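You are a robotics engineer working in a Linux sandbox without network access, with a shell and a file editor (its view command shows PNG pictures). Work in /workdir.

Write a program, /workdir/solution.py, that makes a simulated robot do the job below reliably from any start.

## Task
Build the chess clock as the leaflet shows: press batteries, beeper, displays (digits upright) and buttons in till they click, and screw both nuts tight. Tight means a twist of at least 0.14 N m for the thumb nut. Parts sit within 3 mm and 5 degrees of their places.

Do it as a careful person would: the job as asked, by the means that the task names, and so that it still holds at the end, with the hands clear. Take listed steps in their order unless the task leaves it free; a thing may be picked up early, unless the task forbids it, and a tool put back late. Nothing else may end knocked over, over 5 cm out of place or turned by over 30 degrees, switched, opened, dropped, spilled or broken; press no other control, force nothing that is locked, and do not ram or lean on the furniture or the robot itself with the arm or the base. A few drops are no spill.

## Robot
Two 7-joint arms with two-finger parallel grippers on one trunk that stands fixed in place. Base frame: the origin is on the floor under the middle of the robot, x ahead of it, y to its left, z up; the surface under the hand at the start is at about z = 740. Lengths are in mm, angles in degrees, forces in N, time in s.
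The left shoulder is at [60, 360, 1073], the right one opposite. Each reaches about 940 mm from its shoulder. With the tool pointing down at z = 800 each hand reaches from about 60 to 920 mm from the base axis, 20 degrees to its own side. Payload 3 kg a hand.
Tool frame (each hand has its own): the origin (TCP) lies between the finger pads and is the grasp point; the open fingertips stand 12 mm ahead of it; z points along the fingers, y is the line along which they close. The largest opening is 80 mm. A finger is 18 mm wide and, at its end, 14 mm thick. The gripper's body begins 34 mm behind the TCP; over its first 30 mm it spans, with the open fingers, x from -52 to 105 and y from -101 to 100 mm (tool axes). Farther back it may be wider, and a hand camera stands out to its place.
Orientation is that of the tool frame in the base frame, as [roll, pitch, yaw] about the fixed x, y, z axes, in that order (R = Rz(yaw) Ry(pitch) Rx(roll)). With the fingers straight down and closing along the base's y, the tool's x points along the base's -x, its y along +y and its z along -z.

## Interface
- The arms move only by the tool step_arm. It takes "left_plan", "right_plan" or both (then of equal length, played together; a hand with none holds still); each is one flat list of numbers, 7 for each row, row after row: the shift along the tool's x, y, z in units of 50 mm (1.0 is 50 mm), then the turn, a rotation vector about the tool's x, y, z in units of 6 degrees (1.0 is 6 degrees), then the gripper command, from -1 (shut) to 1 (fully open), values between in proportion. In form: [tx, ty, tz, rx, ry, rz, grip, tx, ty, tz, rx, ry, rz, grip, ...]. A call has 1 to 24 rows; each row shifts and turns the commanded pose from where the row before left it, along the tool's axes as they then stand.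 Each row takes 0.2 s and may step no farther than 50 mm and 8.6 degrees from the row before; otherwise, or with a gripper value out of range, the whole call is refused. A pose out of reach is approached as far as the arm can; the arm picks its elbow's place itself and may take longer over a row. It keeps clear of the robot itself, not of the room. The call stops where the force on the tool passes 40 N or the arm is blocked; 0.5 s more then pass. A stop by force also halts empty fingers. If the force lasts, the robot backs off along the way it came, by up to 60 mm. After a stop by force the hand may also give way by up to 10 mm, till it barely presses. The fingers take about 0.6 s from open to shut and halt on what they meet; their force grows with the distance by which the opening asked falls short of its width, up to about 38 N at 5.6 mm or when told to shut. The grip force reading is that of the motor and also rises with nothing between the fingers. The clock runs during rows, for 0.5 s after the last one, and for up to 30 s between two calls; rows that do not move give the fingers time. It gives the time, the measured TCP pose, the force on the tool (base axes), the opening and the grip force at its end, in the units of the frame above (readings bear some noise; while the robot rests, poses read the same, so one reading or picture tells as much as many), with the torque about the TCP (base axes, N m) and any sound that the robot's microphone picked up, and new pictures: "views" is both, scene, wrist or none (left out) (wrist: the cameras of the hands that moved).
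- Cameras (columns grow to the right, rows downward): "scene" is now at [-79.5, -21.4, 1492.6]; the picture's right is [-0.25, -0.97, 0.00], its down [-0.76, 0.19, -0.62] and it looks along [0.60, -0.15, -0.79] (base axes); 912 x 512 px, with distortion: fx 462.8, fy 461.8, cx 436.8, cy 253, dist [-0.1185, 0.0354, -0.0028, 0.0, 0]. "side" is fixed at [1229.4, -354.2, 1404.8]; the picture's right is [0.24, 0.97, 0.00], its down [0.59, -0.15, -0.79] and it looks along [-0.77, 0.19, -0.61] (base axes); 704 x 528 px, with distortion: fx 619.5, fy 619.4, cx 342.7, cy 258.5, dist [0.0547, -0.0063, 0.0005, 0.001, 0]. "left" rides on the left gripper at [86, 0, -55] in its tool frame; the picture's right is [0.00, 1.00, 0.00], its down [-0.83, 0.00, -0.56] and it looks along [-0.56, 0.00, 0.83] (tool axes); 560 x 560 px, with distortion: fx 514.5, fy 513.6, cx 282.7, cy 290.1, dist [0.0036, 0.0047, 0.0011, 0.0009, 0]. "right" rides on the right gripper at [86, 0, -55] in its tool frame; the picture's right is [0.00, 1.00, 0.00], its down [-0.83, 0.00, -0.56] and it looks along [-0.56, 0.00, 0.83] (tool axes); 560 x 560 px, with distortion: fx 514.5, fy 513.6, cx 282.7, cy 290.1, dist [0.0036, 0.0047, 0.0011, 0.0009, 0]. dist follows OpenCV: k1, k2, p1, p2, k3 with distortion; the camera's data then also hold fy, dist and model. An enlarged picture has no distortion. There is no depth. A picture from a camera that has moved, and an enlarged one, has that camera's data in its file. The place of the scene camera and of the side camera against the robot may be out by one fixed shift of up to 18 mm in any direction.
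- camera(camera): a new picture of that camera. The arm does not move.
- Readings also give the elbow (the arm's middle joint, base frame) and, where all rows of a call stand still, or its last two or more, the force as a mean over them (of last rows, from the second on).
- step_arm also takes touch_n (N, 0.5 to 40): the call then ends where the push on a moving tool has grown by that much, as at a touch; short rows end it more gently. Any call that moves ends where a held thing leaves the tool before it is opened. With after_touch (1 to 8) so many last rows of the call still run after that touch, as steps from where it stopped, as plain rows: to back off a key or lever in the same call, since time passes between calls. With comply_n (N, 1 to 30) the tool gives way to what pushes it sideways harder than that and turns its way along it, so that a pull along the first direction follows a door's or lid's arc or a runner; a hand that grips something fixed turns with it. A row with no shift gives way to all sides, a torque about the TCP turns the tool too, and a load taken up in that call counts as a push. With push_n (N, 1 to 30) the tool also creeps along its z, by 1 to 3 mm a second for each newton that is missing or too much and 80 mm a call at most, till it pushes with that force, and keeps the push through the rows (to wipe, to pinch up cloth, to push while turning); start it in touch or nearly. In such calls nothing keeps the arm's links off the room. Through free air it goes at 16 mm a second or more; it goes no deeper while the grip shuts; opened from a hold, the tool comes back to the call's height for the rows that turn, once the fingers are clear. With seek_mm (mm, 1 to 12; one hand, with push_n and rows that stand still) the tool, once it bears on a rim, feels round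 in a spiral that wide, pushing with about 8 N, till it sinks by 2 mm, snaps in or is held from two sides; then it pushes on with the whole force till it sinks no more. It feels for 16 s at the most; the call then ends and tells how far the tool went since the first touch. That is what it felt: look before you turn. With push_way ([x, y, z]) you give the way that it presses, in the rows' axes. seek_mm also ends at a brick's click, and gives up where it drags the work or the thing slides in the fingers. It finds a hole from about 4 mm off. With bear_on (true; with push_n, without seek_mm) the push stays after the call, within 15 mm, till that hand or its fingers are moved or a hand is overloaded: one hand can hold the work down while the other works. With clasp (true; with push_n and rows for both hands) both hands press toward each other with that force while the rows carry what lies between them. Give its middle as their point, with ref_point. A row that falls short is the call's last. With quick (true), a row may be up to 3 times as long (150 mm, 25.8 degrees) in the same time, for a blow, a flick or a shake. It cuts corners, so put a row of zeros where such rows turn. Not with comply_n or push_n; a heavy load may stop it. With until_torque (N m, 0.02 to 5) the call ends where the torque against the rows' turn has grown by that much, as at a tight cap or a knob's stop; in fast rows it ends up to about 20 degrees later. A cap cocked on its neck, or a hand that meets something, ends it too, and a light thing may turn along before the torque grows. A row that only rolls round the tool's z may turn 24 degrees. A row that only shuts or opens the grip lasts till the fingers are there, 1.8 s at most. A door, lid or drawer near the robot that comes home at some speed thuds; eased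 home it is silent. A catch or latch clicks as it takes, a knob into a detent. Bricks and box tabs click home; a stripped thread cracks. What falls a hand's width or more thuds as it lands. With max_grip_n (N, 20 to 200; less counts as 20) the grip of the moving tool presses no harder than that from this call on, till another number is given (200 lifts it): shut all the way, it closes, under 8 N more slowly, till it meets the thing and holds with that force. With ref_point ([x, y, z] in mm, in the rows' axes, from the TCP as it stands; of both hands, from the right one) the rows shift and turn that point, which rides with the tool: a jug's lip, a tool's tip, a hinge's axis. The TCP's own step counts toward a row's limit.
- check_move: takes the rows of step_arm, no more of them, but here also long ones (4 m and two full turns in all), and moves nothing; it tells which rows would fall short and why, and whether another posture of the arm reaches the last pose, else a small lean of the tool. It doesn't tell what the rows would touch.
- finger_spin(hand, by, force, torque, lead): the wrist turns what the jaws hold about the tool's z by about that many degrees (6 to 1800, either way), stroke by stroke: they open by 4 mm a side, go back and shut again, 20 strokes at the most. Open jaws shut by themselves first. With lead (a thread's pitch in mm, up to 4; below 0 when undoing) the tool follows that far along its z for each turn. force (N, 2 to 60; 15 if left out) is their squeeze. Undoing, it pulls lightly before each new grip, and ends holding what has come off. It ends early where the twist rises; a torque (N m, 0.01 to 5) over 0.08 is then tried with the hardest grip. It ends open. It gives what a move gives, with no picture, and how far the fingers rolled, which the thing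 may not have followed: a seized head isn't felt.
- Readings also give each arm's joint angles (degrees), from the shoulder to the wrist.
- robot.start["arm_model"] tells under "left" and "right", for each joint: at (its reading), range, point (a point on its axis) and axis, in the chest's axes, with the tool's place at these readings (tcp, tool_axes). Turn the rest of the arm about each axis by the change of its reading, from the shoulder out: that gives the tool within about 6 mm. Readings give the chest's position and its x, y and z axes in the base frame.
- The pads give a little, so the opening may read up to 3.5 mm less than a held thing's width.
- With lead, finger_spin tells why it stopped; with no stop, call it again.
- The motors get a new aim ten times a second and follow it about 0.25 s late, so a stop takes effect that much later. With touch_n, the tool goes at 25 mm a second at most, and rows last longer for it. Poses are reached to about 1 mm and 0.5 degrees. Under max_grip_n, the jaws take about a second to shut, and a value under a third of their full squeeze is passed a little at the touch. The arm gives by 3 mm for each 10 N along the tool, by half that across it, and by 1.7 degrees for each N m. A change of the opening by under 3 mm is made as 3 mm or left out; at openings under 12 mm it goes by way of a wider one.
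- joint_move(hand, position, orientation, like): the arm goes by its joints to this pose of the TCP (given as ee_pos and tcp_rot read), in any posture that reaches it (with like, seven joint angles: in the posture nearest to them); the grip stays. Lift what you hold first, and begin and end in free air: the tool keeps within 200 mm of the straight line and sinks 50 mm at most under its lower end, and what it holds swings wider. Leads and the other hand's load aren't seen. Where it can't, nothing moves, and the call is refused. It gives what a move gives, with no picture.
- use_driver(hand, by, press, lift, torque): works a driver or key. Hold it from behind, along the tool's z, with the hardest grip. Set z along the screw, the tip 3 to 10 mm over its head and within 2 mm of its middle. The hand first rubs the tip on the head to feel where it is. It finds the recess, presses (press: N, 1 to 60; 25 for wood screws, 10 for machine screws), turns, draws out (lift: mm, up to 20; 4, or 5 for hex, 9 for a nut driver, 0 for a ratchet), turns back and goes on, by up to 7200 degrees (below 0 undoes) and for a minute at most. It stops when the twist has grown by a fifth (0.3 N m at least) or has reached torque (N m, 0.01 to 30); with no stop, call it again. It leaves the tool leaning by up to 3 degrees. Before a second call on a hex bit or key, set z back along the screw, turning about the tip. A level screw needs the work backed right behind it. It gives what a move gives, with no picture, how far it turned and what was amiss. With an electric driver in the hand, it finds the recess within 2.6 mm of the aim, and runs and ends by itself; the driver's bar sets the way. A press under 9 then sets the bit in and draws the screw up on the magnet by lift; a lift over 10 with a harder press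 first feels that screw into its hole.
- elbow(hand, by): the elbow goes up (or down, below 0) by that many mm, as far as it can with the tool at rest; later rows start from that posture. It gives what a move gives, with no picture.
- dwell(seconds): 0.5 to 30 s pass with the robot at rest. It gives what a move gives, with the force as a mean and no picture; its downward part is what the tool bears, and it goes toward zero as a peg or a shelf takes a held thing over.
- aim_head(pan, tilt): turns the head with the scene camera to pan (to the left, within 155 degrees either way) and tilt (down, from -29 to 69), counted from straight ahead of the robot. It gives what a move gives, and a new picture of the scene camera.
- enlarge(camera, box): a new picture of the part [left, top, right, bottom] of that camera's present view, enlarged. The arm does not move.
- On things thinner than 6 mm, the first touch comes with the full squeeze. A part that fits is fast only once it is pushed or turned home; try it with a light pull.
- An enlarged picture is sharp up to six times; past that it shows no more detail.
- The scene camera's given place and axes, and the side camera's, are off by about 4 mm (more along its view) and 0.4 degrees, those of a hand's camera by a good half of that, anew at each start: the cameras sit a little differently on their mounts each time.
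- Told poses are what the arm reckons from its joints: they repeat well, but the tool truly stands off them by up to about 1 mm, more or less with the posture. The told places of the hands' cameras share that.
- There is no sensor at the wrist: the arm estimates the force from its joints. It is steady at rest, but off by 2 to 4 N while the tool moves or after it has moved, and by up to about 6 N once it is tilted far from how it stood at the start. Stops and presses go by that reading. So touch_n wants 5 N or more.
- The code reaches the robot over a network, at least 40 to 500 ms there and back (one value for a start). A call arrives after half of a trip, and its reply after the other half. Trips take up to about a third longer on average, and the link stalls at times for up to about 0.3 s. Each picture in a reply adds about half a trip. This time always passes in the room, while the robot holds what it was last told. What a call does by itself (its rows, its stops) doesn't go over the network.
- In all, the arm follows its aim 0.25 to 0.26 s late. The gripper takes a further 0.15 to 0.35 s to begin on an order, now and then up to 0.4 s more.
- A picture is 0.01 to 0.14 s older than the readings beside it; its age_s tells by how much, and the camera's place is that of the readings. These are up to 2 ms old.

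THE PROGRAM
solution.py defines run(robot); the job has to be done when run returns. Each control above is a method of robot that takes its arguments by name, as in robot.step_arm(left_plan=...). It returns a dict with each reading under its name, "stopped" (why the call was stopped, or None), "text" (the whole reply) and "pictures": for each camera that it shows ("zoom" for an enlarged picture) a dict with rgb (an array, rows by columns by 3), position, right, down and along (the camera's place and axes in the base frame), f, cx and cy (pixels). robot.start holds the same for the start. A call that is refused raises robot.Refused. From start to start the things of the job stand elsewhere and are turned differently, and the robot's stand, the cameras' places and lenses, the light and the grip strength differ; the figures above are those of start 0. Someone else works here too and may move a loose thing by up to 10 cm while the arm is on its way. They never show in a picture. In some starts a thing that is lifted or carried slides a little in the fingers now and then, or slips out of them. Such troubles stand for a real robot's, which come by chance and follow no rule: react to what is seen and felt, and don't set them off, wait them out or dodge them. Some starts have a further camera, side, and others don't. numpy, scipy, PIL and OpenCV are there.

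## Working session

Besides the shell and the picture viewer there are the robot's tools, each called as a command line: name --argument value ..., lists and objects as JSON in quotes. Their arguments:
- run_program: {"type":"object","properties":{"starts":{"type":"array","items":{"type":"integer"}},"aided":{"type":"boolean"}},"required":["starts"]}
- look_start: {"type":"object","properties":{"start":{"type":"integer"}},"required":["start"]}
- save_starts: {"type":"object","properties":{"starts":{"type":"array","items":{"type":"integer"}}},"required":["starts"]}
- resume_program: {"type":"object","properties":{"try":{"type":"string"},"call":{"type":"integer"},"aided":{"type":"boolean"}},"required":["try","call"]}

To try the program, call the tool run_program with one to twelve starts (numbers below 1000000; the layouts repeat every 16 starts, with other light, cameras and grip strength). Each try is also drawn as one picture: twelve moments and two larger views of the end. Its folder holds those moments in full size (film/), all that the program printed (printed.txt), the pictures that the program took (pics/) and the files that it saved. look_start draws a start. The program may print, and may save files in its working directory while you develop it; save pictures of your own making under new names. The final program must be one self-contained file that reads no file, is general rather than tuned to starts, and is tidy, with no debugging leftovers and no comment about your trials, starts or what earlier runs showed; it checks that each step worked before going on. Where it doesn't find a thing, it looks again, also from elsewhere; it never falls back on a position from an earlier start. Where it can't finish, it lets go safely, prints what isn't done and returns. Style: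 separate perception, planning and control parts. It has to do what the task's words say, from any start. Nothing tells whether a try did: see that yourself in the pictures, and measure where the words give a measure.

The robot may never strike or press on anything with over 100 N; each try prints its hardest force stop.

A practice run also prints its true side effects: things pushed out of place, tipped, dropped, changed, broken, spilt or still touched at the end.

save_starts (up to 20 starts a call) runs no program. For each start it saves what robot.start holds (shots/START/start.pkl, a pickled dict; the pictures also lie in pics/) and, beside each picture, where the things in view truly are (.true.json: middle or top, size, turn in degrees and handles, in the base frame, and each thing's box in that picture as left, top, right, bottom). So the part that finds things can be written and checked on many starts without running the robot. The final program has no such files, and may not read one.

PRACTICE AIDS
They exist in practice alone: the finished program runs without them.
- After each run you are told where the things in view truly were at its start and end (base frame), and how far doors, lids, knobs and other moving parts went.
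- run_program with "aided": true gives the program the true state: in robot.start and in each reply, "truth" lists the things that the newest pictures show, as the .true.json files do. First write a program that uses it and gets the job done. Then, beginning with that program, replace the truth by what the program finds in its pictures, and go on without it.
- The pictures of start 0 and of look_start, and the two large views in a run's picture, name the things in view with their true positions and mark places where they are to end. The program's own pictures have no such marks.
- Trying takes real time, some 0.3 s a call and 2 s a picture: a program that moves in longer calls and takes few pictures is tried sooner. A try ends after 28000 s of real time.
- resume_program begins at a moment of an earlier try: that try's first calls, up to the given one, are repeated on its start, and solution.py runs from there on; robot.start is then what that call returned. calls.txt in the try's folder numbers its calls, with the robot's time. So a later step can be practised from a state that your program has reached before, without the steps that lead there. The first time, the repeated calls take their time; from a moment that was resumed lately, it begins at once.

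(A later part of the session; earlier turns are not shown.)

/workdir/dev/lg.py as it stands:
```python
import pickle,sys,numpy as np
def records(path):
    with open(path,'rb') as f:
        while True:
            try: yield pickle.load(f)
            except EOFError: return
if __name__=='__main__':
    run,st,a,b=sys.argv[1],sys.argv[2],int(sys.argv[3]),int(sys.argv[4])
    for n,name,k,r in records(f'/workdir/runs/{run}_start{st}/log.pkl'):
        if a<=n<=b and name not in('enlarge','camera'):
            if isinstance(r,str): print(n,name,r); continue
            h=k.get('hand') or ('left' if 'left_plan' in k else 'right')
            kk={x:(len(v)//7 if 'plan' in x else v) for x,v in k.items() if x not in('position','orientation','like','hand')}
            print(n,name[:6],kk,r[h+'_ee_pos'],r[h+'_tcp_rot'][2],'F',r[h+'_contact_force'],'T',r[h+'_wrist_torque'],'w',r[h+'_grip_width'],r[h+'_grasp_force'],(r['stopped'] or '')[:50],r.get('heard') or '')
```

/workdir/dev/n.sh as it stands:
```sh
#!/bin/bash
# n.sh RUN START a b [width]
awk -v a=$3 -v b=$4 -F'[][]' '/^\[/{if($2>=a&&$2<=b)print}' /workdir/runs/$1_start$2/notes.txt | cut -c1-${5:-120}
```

```bash
cd /workdir; dev/n.sh 042 63 495 610 220
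```

```text
[499]  grip right button 12.0 at [2.9, 0.0, 8.4] err [-0.4, 0.3, 0.6, -0.1, 0.1, 0.1]
[500]  handover
[503]  held button [0.2, 0.1, -0.1, 0.0, 0.1, -0.0] sup0.83 
[511]  across [1.1, 0.1, 0.0, 0.3, 0.1, -0.1] sup0.82
[516]  grip left button 11.3 at [-0.7, 0.0, 26.3] err [0.8, -0.3, 0.4, 0.1, -0.1, -0.5]
[521]  swing [-83.7, -25.2, 47.7, 139.3, 21.3, 59.9, -49.8] [-31.2, -16.9, -1.7, 140.3, -0.6, 56.6, -32.5]
[526]  held button [0.7, -0.0, 0.5, 0.0, -0.1, 0.0] sup0.94 
[530]  DOWN button left at [480. -40. 740.], turned 90.0, tilted 0.0
[530]  pick button right 7 [480.0, -40.0, 751.0]
[534]  swing [6.3, 18.0, 33.9, 112.5, -12.1, 64.9, 1.2] [36.4, 15.3, 1.8, 112.5, -2.1, 64.1, -5.6]
[541]  measured button [479.7, -41.1, 750.9] tilt0.0 d [-0.0, -0.1, -0.1] sup [0.55, 0.86]
[544]  close [-0.3, 0.3, 0.1, -0.0, 0.0, -0.0] sup0.87
[549]  grip right button 11.0 at [-5.1, -0.0, 28.3] err [0.4, 0.4, -0.3, -0.1, 0.1, 0.3]
[551]    ! step_arm thud stopped in row 10 (right hand): the held thing left the tool; the commanded pose is now the measured one
[551]  SB the right arm was stopped: stopped in row 10 (right hand): the held thing left the tool; the commanded pose is now the measured one
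[552]    ! dwell thud 
[554]  swing [-1.3, -19.5, -30.2, 139.8, -11.9, 57.9, -23.8] [-31.2, -16.9, -1.7, 140.3, -0.6, 56.6, -32.5]
[563]  survey unseen [('button', 1)]
[563] == button 4
[563]  SEARCH button
[566]  discovered button [711.1, 46.6, 777.1] 7
[566]  pick button left 9 [711.1, 46.6, 777.1]
[573]  measured button [710.2, 45.5, 776.2] tilt0.3 d [0.2, 0.0, -1.0] sup [0.82, 0.75]
[576]  close [0.5, 0.1, 0.2, 0.0, 0.1, 0.0] sup0.91
[581]  grip left button 11.3 at [4.3, -0.0, 28.3] err [0.3, -0.2, -0.3, 0.1, 0.1, 0.4]
[585]  held button [-1.1, 0.2, 0.0, -0.0, -0.2, 0.0] sup0.69 
[586]  clock [-0.8, 0.9, -0.3, 0.3] sup [0.26]
[588]  held button [-1.1, 0.1, -0.0, 0.0, -0.3, -0.0] sup0.72 
[589]  clock [-0.0, -0.0, -0.1, -0.0] sup [0.26, 0.17]
[589]  frame [-0.5, -0.1, 0.1, 0.0, -0.0, -0.1]
[592]  SB the left arm fell short of its aim
[596]  held button [-4.7, -0.2, -0.6, -0.0, -1.8, 0.0] sup0.39 SLID
[601]  DOWN button left at [560. 100. 740.], turned 90.0, tilted 0.0
[610]  survey unseen []
[610] == button 4
[610]  pick button left 7 [526.5, 139.3, 750.8]
```

```bash
cd /workdir; cat src/54_planner.py; cat src/36_world.py
```

```text
FAR_APART = 12.0


def gap_between(one, other):
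    """The distance between two (shape, pose) pairs, up to FAR_APART; below zero where they overlap."""
    gap = FAR_APART
    for (shape, pose), (solid, solid_pose) in ((one, other), (other, one)):
        points = (solid_pose.inverse() @ pose)(shape.probes)
        low, high = solid.bounds
        points = points[((points > low - gap) & (points < high + gap)).all(1)]
        if len(points):
            gap = min(gap, solid.distance(points).min())
    return gap


def crowding(gap):
    return np.inf if gap < 0.4 else max(12 / (gap + 0.6) - 1, 0)


def viewing_pose(arm, point, yaw, lean, distance):
    """The tool pose that puts the point in the middle of the hand camera's picture."""
    axes = tool_axes(yaw, lean)
    return Pose(np.asarray(point, float) - axes @ arm.mount([0, 0, distance]), axes)


class Choice:
    """An option of the planner, with its cost."""

    def __init__(self, cost, **details):
        self.cost = cost
        vars(self).update(details)


def cheapest(choices):
    return min((choice for choice in choices if choice and choice.cost < np.inf),
               key=lambda choice: choice.cost, default=None)


class Planner:
    """Chooses grasps and poses by clearance and reach; it holds for the world as it now is."""

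    DETOUR = 20.0                           # the cost of having to set a part down on the way

    def __init__(self, world, arms, lenient=False):
        self.world, self.arms, self.lenient = world, arms, lenient
        self.placements = {}

    def other(self, arm):
        return next(other for other in self.arms if other is not arm)

    def nearest_arm(self, point):
        return min(self.arms, key=lambda arm: np.linalg.norm(point - arm.kinematics.shoulder))

    def slots_in_reach(self):
        places = self.world.clock.pose([slot.pose.p for slot in SLOTS])
        return all(np.linalg.norm((place - self.nearest_arm(place).kinematics.shoulder)[:2]) < 765 for place in places)

    def crowding_of(self, body, skipped=()):
        """The cost of a (shape, pose) pair's nearness to the table and to what lies on it."""
        shape, pose = body
        points = pose(shape.probes)
        if points[:, 2].min() < TABLE_Z + 0.6:
            return np.inf
        cost, low, high = 0.0, points.min(0) - 30, points.max(0) + 30
        for thing in self.world.others(*skipped):
            outline = thing.outline
            if (outline.max(0) > low).all() and (outline.min(0) < high).all():
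                doubt = 0.0 if self.lenient and thing.kind is not LEAFLET else thing.doubt
                gap = gap_between(body, (thing.kind.shape, thing.pose.lifted(-doubt)))
                cost += crowding(gap if gap == FAR_APART else gap - doubt)
        return min(cost, 60.0) if self.lenient else cost

    def reach(self, arm, tool):
        """The cost of an arm's posture, and of its being far over on the other arm's side."""
        return arm.kinematics.effort(tool) + max(-arm.side * tool.p[1] - 150, 0) / 20

    def stance(self, arm, tool, opening, skipped=()):
        """The cost of having the hand at that pose."""
        cost = self.crowding_of((hand_shape(opening), tool), skipped)
        return cost + self.reach(arm, tool) if cost < np.inf else cost

    def repetition(self, arm, thing, tool):
        """The cost of trying what has failed before."""
        return sum(5 + 3 * (pick.arm is arm) + 6 * (np.linalg.norm(tool.offset_from(pick.tool)) < 20)
                   for pick in self.world.mishaps_at(thing))

    def placement(self, arm, load, slot):
        """The best pose in the case's frame in which the arm can put its load into the slot."""
        key = arm.name, slot.name, tuple(np.round(np.r_[load.pose.p, load.pose.R.ravel()], 2) + 0.0)
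        if key not in self.placements:
            clock, options = self.world.clock, []
            for pose in slot.variants:
                tool = load.tool_for(pose)
                if angle_between(tool.R[:, 2], -Z_AXIS) < (4 if slot.kind is NUT else 30):
                    cost = crowding(gap_between((hand_shape(load.width + 3), tool), (clock.kind.shape, Pose())))
                    if cost < np.inf:
                        cost += self.stance(arm, clock.pose @ tool, load.width + 3, [clock, load.thing])
                    options.append(Choice(cost, pose=pose))
            self.placements[key] = cheapest(options)
        return self.placements[key]

    def taking(self, giver, load):
        """The grasp by which the other hand can take a part from its top, in a posture that its wrist allows."""
        top, options = load.pose.R[:, 2], []
        if load.kind not in TURNABLE or top[0] > 0.3 or top[2] < -0.3:
            return None
        for grasp in GRASPS[load.kind]:
            tool = load.pose @ grasp.pose
            crosswise = not load.kind.round and giver.side * tool.R[1, 0] < -0.99
            if grasp.pose.R[2, 2] < -0.999 and (tool.R[1, 1] < -0.99 or crosswise):
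                gap = gap_between((hand_shape(load.width), Pose()), (hand_shape(grasp.width + 8 * crosswise), tool))
                options.append(Choice(grasp.cost + crowding(gap - 0.5), grasp=grasp, tool=tool))
        return cheapest(options)

    def meeting(self, giver):
        """Where the giver is to hold out its load."""
        taking = self.taking(giver, giver.load)
        lean = -angle_between(taking.tool.R[:, 2], Z_AXIS) / 2
        options = []
        for x, height in itertools.product((560, 500, 620), (130, 170)):
            tool = Pose([x, 0, TABLE_Z + height], tool_axes(-90 * giver.side, lean))
            tool = tool.lifted(max(TABLE_Z + 100 - wrist_bottom(tool), 0))
            options.append(Choice(height / 40 + self.stance(giver, tool, 30)
                                  + self.stance(self.other(giver), tool @ taking.tool, 30)
                                  + self.stance(self.other(giver), (tool @ taking.tool).advanced(-80), 30), tool=tool))
        return cheapest(options)

    def onward(self, arm, load, slot):
        """The cost of getting a load from the hand into the slot."""
        direct = self.placement(arm, load, slot)
        if direct:
            return min(direct.cost, self.DETOUR)
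        taking = self.taking(arm, load)
        if taking:
            taken = Load(load.thing, taking.grasp.pose.inverse(), taking.grasp.width)
            placement = self.placement(self.other(arm), taken, slot)
            return min(taking.cost + (placement.cost if placement else np.inf), self.DETOUR)
        return self.DETOUR + 5

    def pick(self, thing, slot=None, arms=None):
        """The best arm, grasp and opening for a thing that is bound for the slot, if for any."""
        best = None
        pose = thing.kind.rolled(thing.pose)
        for grasp in sorted(GRASPS[thing.kind], key=lambda grasp: grasp.cost):
            if best and grasp.cost + 2 > best.cost:
                break
            tool = pose @ grasp.pose
            if angle_between(tool.R[:, 2], -Z_AXIS) > 36:
                continue
            opened = cheapest(Choice(extra + self.crowding_of((hand_shape(grasp.width + spare), tool), [thing]),
                                     opening=grasp.width + spare) for spare, extra in ((8, 0), (4.5, 2)))
            for arm in (arms or self.arms) if opened else ():
                cost = grasp.cost + opened.cost + self.reach(arm, tool) + self.repetition(arm, thing, tool)
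                if cost < (best.cost if best else np.inf):
                    load = Load(thing, grasp.pose.inverse(), grasp.width)
                    cost += self.onward(arm, load, slot) if slot else 0
                    option = Choice(cost, thing=thing, arm=arm, grasp=grasp, tool=tool, opening=opened.opening)
                    best = cheapest([best, option])
        return best

    def upright_at(self, point, opening, yaw, arms=None):
        """The handiest arm and pose, with the fingers down and square to the yaw, at a point."""
        poses = [Pose(point, tool_axes(yaw + quarter)) for quarter in range(0, 360, 90)]
        return cheapest(Choice(self.stance(arm, pose, opening) + np.linalg.norm(pose.offset_from(arm.aim)) / 60,
                               arm=arm, pose=pose) for arm in arms or self.arms for pose in poses)

    def vantage(self, point):
        """An arm and a pose from which its camera looks as steeply as may be down at a point."""
        options = []
        for arm, yaw, lean in itertools.product(self.arms, (0, -90, 90), (34, 20, 5)):
            pose = viewing_pose(arm, point, heading(point - arm.kinematics.shoulder) + yaw, lean, 320)
            options.append(Choice(self.stance(arm, pose, 80) - lean / 4, arm=arm, pose=pose))
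        return cheapest(options)

    def way_out(self, arm, thing):
        """The shift that takes a thing best away from its neighbours and towards the arm."""
        def cost(shift):
            return sum(self.crowding_of((thing.kind.shape, thing.pose.shifted(share * shift).lifted(3)), [thing])
                       for share in (0.3, 1)) + np.linalg.norm(thing.centre + shift - arm.kinematics.shoulder) / 20

        return min((25 * level(angle) for angle in range(0, 360, 30)), key=cost)

    def overhead(self, arm, pose):
        """The pose, raised over all that lies about and drawn back from the leaflet."""
        points = pose(hand_shape(80).probes)
        if arm.load:
            points = np.vstack([points, (pose @ arm.load.pose)(arm.load.kind.shape.corners)])
        skyline = max((thing.outline[:, 2].max() for thing in self.world.things if thing.kind is not LEAFLET),
                      default=TABLE_Z + 150)
        pose = pose.lifted(max(max(skyline, TABLE_Z + 50) + 20 - min(points[:, 2].min(), wrist_bottom(pose)), 0))
        for leaflet in self.world.of_kind(LEAFLET):
            normal = leaflet.pose.R[:, 2]
            ahead = (pose.p - leaflet.pose.p) @ normal
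            pose = pose.shifted(unit(normal * [1, 1, 0]) * max(125 - ahead, 0) / np.linalg.norm(normal[:2]))
        return pose

    def route(self, arm, goal, joints):
        """Poses that lead over everything to the goal, turning the way that the joints allow."""
        start, end = self.overhead(arm, arm.aim), self.overhead(arm, goal)
        change = joints - arm.joints
        count = int(np.abs(change).max() / 30) + 1
        between = [Pose(start.towards(end, share).p, arm.kinematics.chain(arm.joints + change * share)[2].R)
                   for share in np.arange(1, count) / count]
        return [arm.aim.lifted(start.p[2] - arm.aim.p[2]), start, *(self.overhead(arm, pose) for pose in between),
                end, goal.lifted(end.p[2] - goal.p[2]), goal]

    def lookout(self, arm, tool, backs):
        """A free pose at one of these distances back from the tool's; near the trunk it leans in from farther out."""
        across = level(heading(tool.p - arm.kinematics.shoulder) + 90)
        poses = (Pose(tool.p, turn(lean * across) @ tool.R).advanced(-back) for lean in (0, 12, 24) for back in backs)
        return next((pose for pose in poses if self.stance(arm, pose, 40) < 25), None)

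    def both_sides(self, arm, pose):
        """Free poses to either side of this one, for pictures that give depth."""
        sides = [pose.shifted(pose.R[:, 1] * shift) for shift in (50, -50)]
        return [side if self.stance(arm, side, 80) < 25 else pose for side in sides]

    def clock_lookout(self, arm, tool, point):
        """A pose near the tool's from which the camera sees much of the clock past the load."""
        clock, options = self.world.clock, []
        points = clock.pose(clock.kind.shape.points[::3])
        weights = np.exp(-np.linalg.norm(points - point, axis=1) / 80)
        for back, x, y in itertools.product((90, 130), (0, -45, -90), (0, -60, 60)):
            pose = (tool @ Pose([x, y, 0])).lifted(back)
            seen = weights @ arm.preview(pose).shows(points) / weights.sum()
            options.append(Choice(np.linalg.norm(pose.p - tool.p) / 60 - 10 * seen, pose=pose))
        for option in sorted(options, key=lambda option: option.cost):
            if self.stance(arm, option.pose, 40) < 25:
                return option.pose
        return None


class FloorPlan:
    """The table from above, as a grid, for finding room on it."""

    PITCH, ORIGIN, SIZE = 5.0, np.array([300.0, -750.0]), (130, 300)
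    ELBOW_ROOM = 30                         # to be kept free of parts round the case

    def __init__(self, world, arms):
        self.world = world
        self.places = self.ORIGIN + self.PITCH * np.stack(np.indices(self.SIZE), -1)
        self.shoulders = {arm.name: arm.kinematics.shoulder[:2] for arm in arms}

    def covered(self, outlines):
        mask = np.zeros(self.SIZE, np.uint8)
        for outline in outlines:
            cells = np.round((outline[:, :2] - self.ORIGIN) / self.PITCH).astype(np.int32)
            cv2.fillConvexPoly(mask, cv2.convexHull(np.ascontiguousarray(cells[:, ::-1])), 1)
        return mask

    def room(self, outlines, footprint):
        """For each place, the gap that a footprint there leaves to the outlines and the table's edge."""
        free = self.covered([self.world.outline]) & (1 - self.covered(outlines))
        distance = cv2.distanceTransform(free, cv2.DIST_L2, 5) * self.PITCH
        kernel = self.covered([footprint[:, :2] + self.ORIGIN + 22 * self.PITCH])[:45, :45]
        kernel[22, 22] = 1
        return cv2.erode(distance, kernel)

    def stretch(self, names, points):
        """For each place, how far points that go with it lie beyond the easy reach of these arms."""
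        spans = [np.linalg.norm(self.places + point[:2] - self.shoulders[name], axis=-1)
                 for name in names for point in points]
        return np.max([np.maximum(span - 745, 400 - span) for span in spans], axis=0).clip(0)

    def best_places(self, costs, poses, count):
        """The cheapest few poses, given a map of costs for each pose about the origin."""
        costs = np.array(costs)[:, ::2, ::2]
        order = np.unravel_index(np.argsort(costs, axis=None)[:count], costs.shape)
        return [poses[index].shifted([*self.places[2 * row, 2 * column], TABLE_Z])
                for index, row, column in zip(*order) if costs[index, row, column] < np.inf]

    def spots(self, arm, thing, rest, kept_free=()):
        """Good poses in which the arm might set a thing down, the best first."""
        outlines = [other.outline for other in self.world.others(thing)] + list(kept_free)
        middle, poses, costs = np.zeros((1, 3)), [], []
        remoteness = (self.stretch([arm.name], middle) + self.stretch(self.shoulders, middle) / 30
                      + np.linalg.norm(self.places - thing.pose.p[:2], axis=-1) / 100)
        for yaw in range(0, 360, 30):
            poses.append(flat_pose([0, 0, 0], yaw) @ rest)
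            room = self.room(outlines, poses[-1](thing.kind.shape.corners))
            cost = np.where(room < 10, np.inf, np.maximum(40 - room, 0))
            costs.append(cost + remoteness + abs(wrap(yaw - 90, 180)) / 20)
        return self.best_places(costs, poses, 400)

    def site(self):
        """Where the case had best stand: within reach of both arms, with little to clear away."""
        clock = self.world.clock
        small = [thing for thing in self.world.of_kind(*PARTS) if thing.kind.span < 100]
        fixed = [thing.outline for thing in self.world.others(clock, *small)]
        poses, costs = [], []
        for change in range(-90, 91, 15):
            poses.append(flat_pose([0, 0, 0], clock.pose.yaw + change))
            footprint = poses[-1](CASE.shape.corners)
            room = self.room(fixed, footprint)
            cost = np.where(room < 10, np.inf, np.maximum(20 - room, 0)) + abs(change) / 15
            cost += self.stretch(self.shoulders, poses[-1]([slot.pose.p for slot in SLOTS]))
            cost += np.linalg.norm(self.places - clock.pose.p[:2], axis=-1) / 50
            costs.append(cost + sum(8 * (self.room([thing.outline], footprint) < self.ELBOW_ROOM) for thing in small))
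        return self.best_places(costs, poses, 1)


class Thing:
    """Something on the table; doubt is how far (mm) its pose may be out."""

    def __init__(self, kind, pose, doubt=2.0):
        self.kind, self.pose, self.doubt = kind, pose, doubt

    @property
    def centre(self):
        return self.pose(self.kind.middle)

    @property
    def outline(self):
        return self.pose(self.kind.shape.corners)

    @property
    def screen(self):
        return self.kind.shape, self.pose

    def distance(self, points):
        return self.kind.shape.distance(self.pose.inverse()(np.atleast_2d(points)))

    def heights(self, points):
        """How far over the table its top is at each point's place; zero beside it."""
        inverse, down = self.pose.inverse(), -self.pose.R[2:]
        drops = [self.kind.shape.entries(inverse([x, y, TABLE_Z + 100]), down).min() for x, y, _ in points]
        return np.maximum(100 - np.array(drops), 0)


class World:
    """What is known of the table: its outline, the things on it and how far the clock is built."""

    LEAST_SCORE = 0.5

    def __init__(self, hands):
        self.hands = hands
        self.outline = None
        self.things = []
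        self.clock = Thing(CASE, None)      # its kind grows with each part that goes in
        self.seated = {}                    # slot: the part's pose in the case's frame
        self.mishaps = []                   # the picks that have failed

    def of_kind(self, *kinds):
        return [thing for thing in self.things if thing.kind in kinds]

    def others(self, *skipped):
        return [thing for thing in self.things if thing not in skipped]

    def unseen(self, kind):
        """How many things of a kind are neither known on the table, nor held, nor in the clock."""
        held = {hand.load.thing for hand in self.hands if hand.load}
        return kind.count - sum(known.kind is kind for known in [*self.things, *held, *self.seated])

    def mishaps_at(self, thing):
        return [pick for pick in self.mishaps
                if pick.thing.kind is thing.kind and np.linalg.norm(pick.thing.centre - thing.centre) < 10]

    def parts_within(self, pose, margin):
        """The loose parts that reach into the case's outline at that pose, widened by the margin."""
        def intrudes(thing):
            points = pose.inverse()(thing.pose(thing.kind.shape.probes))
            return (np.abs(points[:, :2]) < CASE.shape.bounds[1][:2] + margin).all(1).any()

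        return list(filter(intrudes, self.of_kind(*PARTS)))

    def assembly(self, slots, shape):
        """The shape with the parts of these slots added, in the case's frame."""
        for slot in slots:
            shape.include(slot.kind.shape, self.seated[slot])
        return shape

    def seat(self, slot, pose):
        """Takes a part into the clock's shape, or with no pose out of it again."""
        self.seated[slot] = pose
        if pose is None:
            del self.seated[slot]
        self.clock.kind = Kind("clock", self.assembly(self.seated, case_shape())) if self.seated else CASE

    def floors(self, view, pixel, skipped=None):
        """The heights of the table, trays and large parts on which a thing at this pixel may lie."""
        levels = np.arange(0.0, 60.0, 4.0)
        points = np.array([view.at_height(pixel, TABLE_Z + height + 10) for height in levels])
        trays, parts = np.zeros((2, len(levels)))
        for thing in self.others(skipped):
            if thing.kind in TRAYS:
                trays = np.maximum(trays, np.minimum(thing.heights(points), TRAY_HEIGHT))
            elif thing.kind.large and thing.kind is not LEAFLET:
                parts = np.maximum(parts, thing.heights(points))
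        raised = parts[(parts > 0) & (np.abs(parts - levels) < 4)]
        return TABLE_Z + np.unique(np.r_[trays[:4], raised].round())

    def find_table(self, view):
        colours = ColourMap(view, 3.0)
        blue = (colours.shares[..., COLOURS.index("table")] > 0.5).astype(np.uint8)
        _, labels, stats, _ = cv2.connectedComponentsWithStats(
            cv2.morphologyEx(blue, cv2.MORPH_OPEN, np.ones((3, 3), np.uint8)))
        points = view.at_height(colours.pixels[labels == 1 + stats[1:, 4].argmax()], TABLE_Z)
        self.outline = cv2.convexHull(points[:, :2].astype(np.float32))[:, 0]

    def table_map(self, view, pitch, known=()):
        """A colour map of the table alone, without the view's screens and the known things."""
        colours = ColourMap(view, pitch)
        points = view.at_height(colours.pixels, TABLE_Z + 5)
        for a, b in zip(self.outline, np.roll(self.outline, -1, axis=0)):
            colours.open &= (points[..., :2] - a) @ [a[1] - b[1], b[0] - a[0]] >= 0
        for shape, pose in view.screens:
            colours.strike(shape, pose, margin=5)
        for thing in known:
            strike_thing(colours, thing)
        return colours

    def find_leaflet(self, view):
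        """The leaflet, in a list; as its colour says little, a fit is made at every turn."""
        poses = rest_poses(LEAFLET, LEAFLET.rests[0])
        sightings = [settled(view, LEAFLET, pose)
                     for pixel, _ in self.table_map(view, 3.0).blobs(LEAFLET.shape.colour, 12000)
                     for _, pose in stencil_matches(view, LEAFLET, pixel, TABLE_Z, 220, poses)]
        return [Thing(LEAFLET, found.pose, 8.0) for found in best_of(sightings, 1, self.LEAST_SCORE)]

    def sightings(self, colours, kind, colour):
        """The best sightings of a kind at each patch of that colour."""
        least_area = 0.06 * kind.span ** 2 / (1 + 2 * (kind is ROCKER))
        for pixel, size in colours.blobs(colour, least_area):
            reach = max(0.3 * kind.span, min(size / 2, kind.span) - 0.2 * kind.span)
            for floor in self.floors(colours.view, pixel):
                yield best_near(colours.view, kind, pixel, floor, reach)

    def find(self, colours, kind):
        """Adds the unseen things of a kind that show in what the colour map leaves open."""
        for colour in kind.colours:
            sightings = self.sightings(colours, kind, colour) if self.unseen(kind) > 0 else ()
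            for found in best_of(sightings, self.unseen(kind), self.LEAST_SCORE - 0.1 * kind.large):
                thing = self.clock if kind is self.clock.kind else Thing(kind, found.pose)
                thing.pose, thing.doubt = found.pose, 2.0
                self.things.append(thing)
                strike_thing(colours, thing)

    def survey(self, wide, close):
        """Finds everything anew in a wide and a close picture of the whole table."""
        self.find_table(wide)
        self.things = self.find_leaflet(wide) or self.of_kind(LEAFLET)
        colours = self.table_map(close, 1.3, self.things)
        for kind in [*TRAYS, self.clock.kind]:
            self.find(colours, kind)
        if self.clock.pose and self.unseen(self.clock.kind) > 0:
            self.things.append(self.clock)  # hidden for now, as under a part that fell on it
        for kind in PARTS:
            self.find(colours, kind)

    def discover(self, view):
        """Adds the things that have been unseen so far and show in this view."""
        kinds = [kind for kind in (self.clock.kind, *PARTS) if self.unseen(kind) > 0]
        colours = self.table_map(view, 1.3, self.things) if kinds else None
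        for kind in kinds:
            self.find(colours, kind)

    def sight(self, view, thing, reach):
        """The thing's best sighting near where it is believed to be, if that is good enough."""
        pixel = view.project(thing.centre)
        rivals = [settled(view, thing.kind, thing.pose)]
        if reach:
            rivals += [best_near(view, thing.kind, pixel, floor, reach) for floor in self.floors(view, pixel, thing)]
        return next(iter(best_of(rivals, 1, self.LEAST_SCORE - 0.1)), None)

    def measured(self, views, thing):
        """A thing's pose from several views: flat on its floor, unless they speak against it."""
        kind, shape = thing.kind, thing.kind.shape
        rough = fit(views, shape, thing.pose, [8, 8, 8, ASKEW, ASKEW, 10], stages_for(kind))
        free = best_refined(views, shape, [thing.pose, rough], [2, 2, 2, 1 + kind.sway, 1 + kind.sway, 3])
        free = right_way_round(views, kind, free)
        flat = refine(views, shape, grounded(kind, free), [1.5, 1.5, 0.4, 0.05, 0.05, 2])
        return flat if edge_support(views, shape, flat) > 0.93 * edge_support(views, shape, free) else free

    def tracked(self, views):
        """The clock's pose, which may have been pushed or turned a little since it was last seen."""
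        kind, pose, spread = self.clock.kind, self.clock.pose, [2, 2, 0.4, 0.05, 0.05, 2]
        rough = fit(views, kind.shape, pose, resting_spread(kind, kind.sway), stages_for(kind))
        pose = best_refined(views, kind.shape, [grounded(CASE, pose), grounded(CASE, rough)], spread)
        if edge_support(views, kind.shape, pose) < 0.45:
            found = best_near(views[0], kind, views[0].project(self.clock.centre), TABLE_Z, 50)
            if found:
                return best_refined(views, kind.shape, [pose, grounded(CASE, found.pose)], spread)
        return pose

    def sits(self, views, slot):
        """Whether the part that counts as seated is in its place, or in its guides just over it."""
        shape, place = slot.kind.shape, self.clock.pose @ self.seated[slot]
        rest = self.assembly([other for other in self.seated if other is not slot], case_shape())
        views = [view.screened([(rest, self.clock.pose)]) for view in views]
        guesses = [place.lifted(share * slot.catch) for share in (0, 0.5, 1)]
        pose = best_refined(views, shape, guesses, [1, 1, 1.5, 1.5, 1.5, 1])
        offset = pose.offset_from(place)
        shown = edge_support(views, shape, pose) > 0.3
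        if slot.kind.round:
            shown = shown or np.mean([colour_support(view, slot.kind, pose) for view in views]) > 0.55
        square = slot.kind.round or np.linalg.norm(offset[3:]) < 4.5
        return shown and square and np.linalg.norm(offset[:2]) < 2.8 and offset[2] < slot.catch

    def guided_frame(self, views, base):
        """The case's frame, shifted by as much as the part of that kind sits off its place."""
        if base is CASE:
            return self.clock.pose
        guides = self.assembly([slot for slot in self.seated if base in (slot.kind, slot.base)], Shape("red", 2.0))
        views = [view.screened([(CASE.shape, self.clock.pose)]) for view in views]
        return refine(views, guides, self.clock.pose, [0.6, 0.6, 0.3, 0.1, 0.1, 0.4])


def grounded(kind, pose):
    """The nearest pose in which a thing lies flat on the table or on a tray."""
    upward, height = kind.rolled(pose).R[2], pose.p[2] - TABLE_Z
    rest = min(kind.rests, key=lambda rest: angle_between(rest.R[2], upward) + abs(rest.p[2] - height) / 10)
    floor = TABLE_Z + TRAY_HEIGHT * (height - rest.p[2] > TRAY_HEIGHT / 2)
    axis = 2 if 1 < rest.tilt < 179 else 0
    return flat_pose([*pose.p[:2], floor], heading(pose.R[:, axis]) - heading(rest.R[:, axis])) @ rest


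def best_refined(views, shape, guesses, spread):
    poses = [refine(views, shape, guess, spread) for guess in guesses]
    return max(poses, key=lambda pose: edge_support(views, shape, pose))


def right_way_round(views, kind, pose):
    """Of a pose and its twin, the one that the thing's marks speak for."""
    def evidence(pose):
        if kind is BUTTON:
            return groove_depth(views, pose)
        return np.mean([mark_support(view, kind.shape, pose) for view in views])

    if kind.twin is None:
        return pose
    rivals = [refine(views, kind.shape, rival, [1, 1, 1, 1, 1, 2]) for rival in (pose, pose @ kind.twin)]
    return max(rivals, key=evidence)


def groove_depth(views, pose):
    """How much darker than its surroundings the line is where a button's groove should be."""
    depths = []
    for view in views:
        facing = heading(pose.inverse()(view.camera.p))
        band = [[6.5 * level(facing + angle) + (GROOVE_Z + z) * Z_AXIS for angle in range(-40, 41, 8)]
                for z in np.arange(-2.5, 2.55, 0.1)]
        profile = tints(sample(view.smooth, view.project(pose(band))))[..., 2].mean(1)
        depths.append(((profile[:-12] + profile[12:]) / 2 - profile[6:-6]).max())
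    return float(np.mean(depths))


def held_pose(view, shape, gripped):
    """A thing's pose in the fingers, from a view in the tool frame, and whether it has slid there."""
    firm = refine([view], shape, gripped, [0.8, 0.4, 0.4, 0.3, 0.8, 0.3])
    slid = best_refined([view], shape, [gripped.lifted(sag) for sag in (-4, 0, 4)], [2.5, 0.4, 2.5, 0.3, 5, 0.3])
    if edge_support([view], shape, slid) > 1.15 * edge_support([view], shape, firm) + 0.03:
        return slid, True
    return firm, False


def strike_thing(colours, thing):
    if thing.kind is LEAFLET:
        colours.strike(*thing.screen, margin=6)
    else:
        colours.strike(*thing.screen, ("wood", "red", "green") if thing.kind.large else ())


def best_of(sightings, count, least):
    """The best so many of the sightings that are good enough and lie apart."""
    kept = []
    for sighting in sorted(filter(None, sightings), key=lambda sighting: -sighting.score):
        apart = all(np.linalg.norm(sighting.spot - other.spot) > 11 for other in kept)
        if sighting.score >= least and apart:
            kept.append(sighting)
    return kept[:count]
```

```bash
cd /workdir; dev/n.sh 042 63 395 500 200; python dev/lg.py 042 63 545 556 | cut -c1-400; ls runs/042_start63 | head -40
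```

```text
[395]  held button [0.2, -0.0, -0.1, 0.0, 0.1, 0.0] sup0.81 
[403]  across [-1.4, -0.7, -0.3, -0.1, 0.0, 0.0] sup0.82
[408]  grip right button 11.3 at [0.0, 0.0, 26.3] err [-0.1, 0.1, 0.4, 0.1, 0.1, -0.1]
[416]  held button [0.3, 0.1, 0.4, 0.0, -0.0, 0.0] sup0.93 
[417]  clock [0.2, -0.7, 0.9, 0.3] sup [0.57]
[419]  held button [0.4, 0.1, 0.4, 0.0, 0.0, 0.0] sup0.94 
[420]  clock [0.1, -0.1, 0.0, -0.0] sup [0.57, 0.57]
[420]  frame [0.1, -0.1, 0.1, 0.0, 0.0, 0.1]
[424]   feel 6 True [-0.2, -0.3, 1.0] F [0.6, -0.3, 1.3] w 11.3
[425]    ! step_arm snap stopped in row 9 (right hand): the force on the tool changed by as much as was asked; the commanded pose now l
[425]   feel 12 True [-0.1, -0.3, -0.2] F [0.5, -0.2, 1.7] w 11.3
[427] == button 3
[427]  pick button left 8 [462.5, 243.0, 746.4]
[429]  swing [3.6, -20.7, -34.7, 139.4, -13.5, 58.5, -22.3] [-31.2, -16.9, -1.7, 140.3, -0.6, 56.6, -32.5]
[438]  measured button [462.1, 242.8, 745.9] tilt90.0 d [-0.2, -0.3, -0.5] sup [0.87, 0.91]
[441]  close [0.1, 0.1, 0.2, -0.0, 0.0, -0.1] sup0.91
[446]  grip left button 12.0 at [2.1, 0.0, 7.0] err [0.3, -0.5, -0.0, 0.1, 0.2, 0.1]
[447]  handover
[450]  held button [1.0, -0.1, 0.3, 0.0, -0.0, -0.0] sup0.83 
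[458]  across [-1.0, -1.1, 0.3, 0.3, 0.1, 0.1] sup0.74
[463]  grip right button 11.5 at [-0.1, -0.0, 26.8] err [0.0, 0.2, -0.1, 0.0, 0.1, -0.2]
[471]  held button [0.1, 0.2, -0.0, -0.0, 0.1, -0.0] sup0.88 
[472]  clock [-0.2, 0.9, -0.0, 0.2] sup [0.53]
[474]  held button [0.2, 0.1, -0.1, 0.0, 0.2, -0.0] sup0.95 
[475]  clock [-0.0, 0.0, 0.1, 0.0] sup [0.52, 0.55]
[475]  frame [-0.0, 0.0, -0.0, 0.0, 0.0, -0.0]
[479]   feel 6 True [-0.0, 0.1, 1.4] F [-0.9, -1.2, 0.7] w 11.5
[480]    ! step_arm snap stopped in row 9 (right hand): the force on the tool changed by as much as was asked; the commanded pose now l
[480]   feel 12 True [-0.1, -0.1, 0.2] F [-1.2, -1.6, 0.6] w 11.5
[482] == button 4
[482]  pick button right 17 [555.4, -111.2, 754.5]
[484]  swing [57.1, 9.1, -30.4, 125.6, 6.6, 46.7, 46.2] [26.1, 7.9, 1.2, 125.5, -0.3, 46.6, 51.4]
[491]  measured button [553.1, -110.3, 754.7] tilt90.0 d [0.1, 0.0, 0.3] sup [0.9, 0.66]
[494]  close [-0.4, 0.3, 0.0, -0.0, -0.0, -0.1] sup0.92
[499]  grip right button 12.0 at [2.9, 0.0, 8.4] err [-0.4, 0.3, 0.6, -0.1, 0.1, 0.1]
[500]  handover
545 step_a {'right_plan': 3} [485.0, -35.5, 801.4] -134.8 F [0.6, -0.1, -0.8] T [-0.07, -0.24, -0.09] w 21.4 0.1  
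546 step_a {'right_plan': 6} [484.1, -36.5, 795.1] -134.8 F [0.0, 1.0, -1.0] T [-0.13, -0.25, -0.04] w 21.4 0.1  
547 step_a {'right_plan': 6} [483.6, -37.4, 790.4] -134.8 F [0.4, 1.2, -0.3] T [-0.16, -0.18, -0.01] w 21.4 0.1  
548 step_a {'right_plan': 5, 'touch_n': 9} [479.7, -40.8, 768.7] -134.8 F [-1.0, -0.7, 1.7] T [-0.02, -0.27, -0.12] w 21.4 0.0  
549 step_a {'right_plan': 1} [479.7, -40.8, 769.0] -135.3 F [-1.0, -0.6, 2.2] T [-0.07, -0.29, -0.12] w 11.0 33.5  
550 step_a {'right_plan': 4} [484.0, -36.4, 798.7] -135.3 F [-0.4, 0.3, -0.1] T [-0.11, -0.17, -0.05] w 11.0 33.9  
551 step_a {'right_plan': 14} [565.3, 6.3, 862.5] -133.8 F [-0.5, -0.3, -1.0] T [-0.09, -0.09, -0.07] w 0.0 23.7 stopped in row 10 (right hand): the held thing lef thud
552 dwell {'seconds': 1} [565.0, 6.4, 862.8] -133.8 F [-0.2, -0.2, -0.8] T [-0.09, -0.06, -0.07] w 0.0 23.6  thud
553 step_a {'right_plan': 17} [430.5, -601.3, 1001.1] -180.0 F [0.6, 0.1, 0.4] T [-0.06, -0.06, -0.07] w 0.0 23.9  
554 step_a {'right_plan': 2} [430.0, -601.3, 1051.1] -179.9 F [-0.9, 0.4, -1.4] T [-0.11, -0.19, -0.05] w 0.0 24.0  
555 joint_ {} [430.1, -600.8, 1050.0] -179.9 F [-1.0, -0.9, -0.4] T [-0.13, -0.17, -0.12] w 0.0 23.8  
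556 step_a {'right_plan': 3} [430.1, -601.0, 1000.6] -179.9 F [-0.2, -0.9, 0.6] T [-0.04, -0.22, 0.0] w 0.0 24.4  
calls.txt
d0011_survey.pkl
d0029_survey.pkl
d0059_m.pkl
d0081_survey.pkl
d0088_m.pkl
d0100_h.pkl
d0113_m.pkl
d0125_h.pkl
d0128_h.pkl
d0149_m.pkl
d0161_h.pkl
d0164_h.pkl
d0181_m.pkl
d0193_h.pkl
d0196_h.pkl
d0220_m.pkl
d0232_h.pkl
d0235_h.pkl
d0256_m.pkl
d0269_h.pkl
d0272_h.pkl
d0289_m.pkl
d0301_h.pkl
d0304_h.pkl
d0323_m.pkl
d0336_h.pkl
d0359_h.pkl
d0362_h.pkl
d0381_m.pkl
d0395_h.pkl
d0416_h.pkl
d0419_h.pkl
d0438_m.pkl
d0450_h.pkl
d0471_h.pkl
d0474_h.pkl
d0491_m.pkl
d0503_h.pkl
d0526_h.pkl
```

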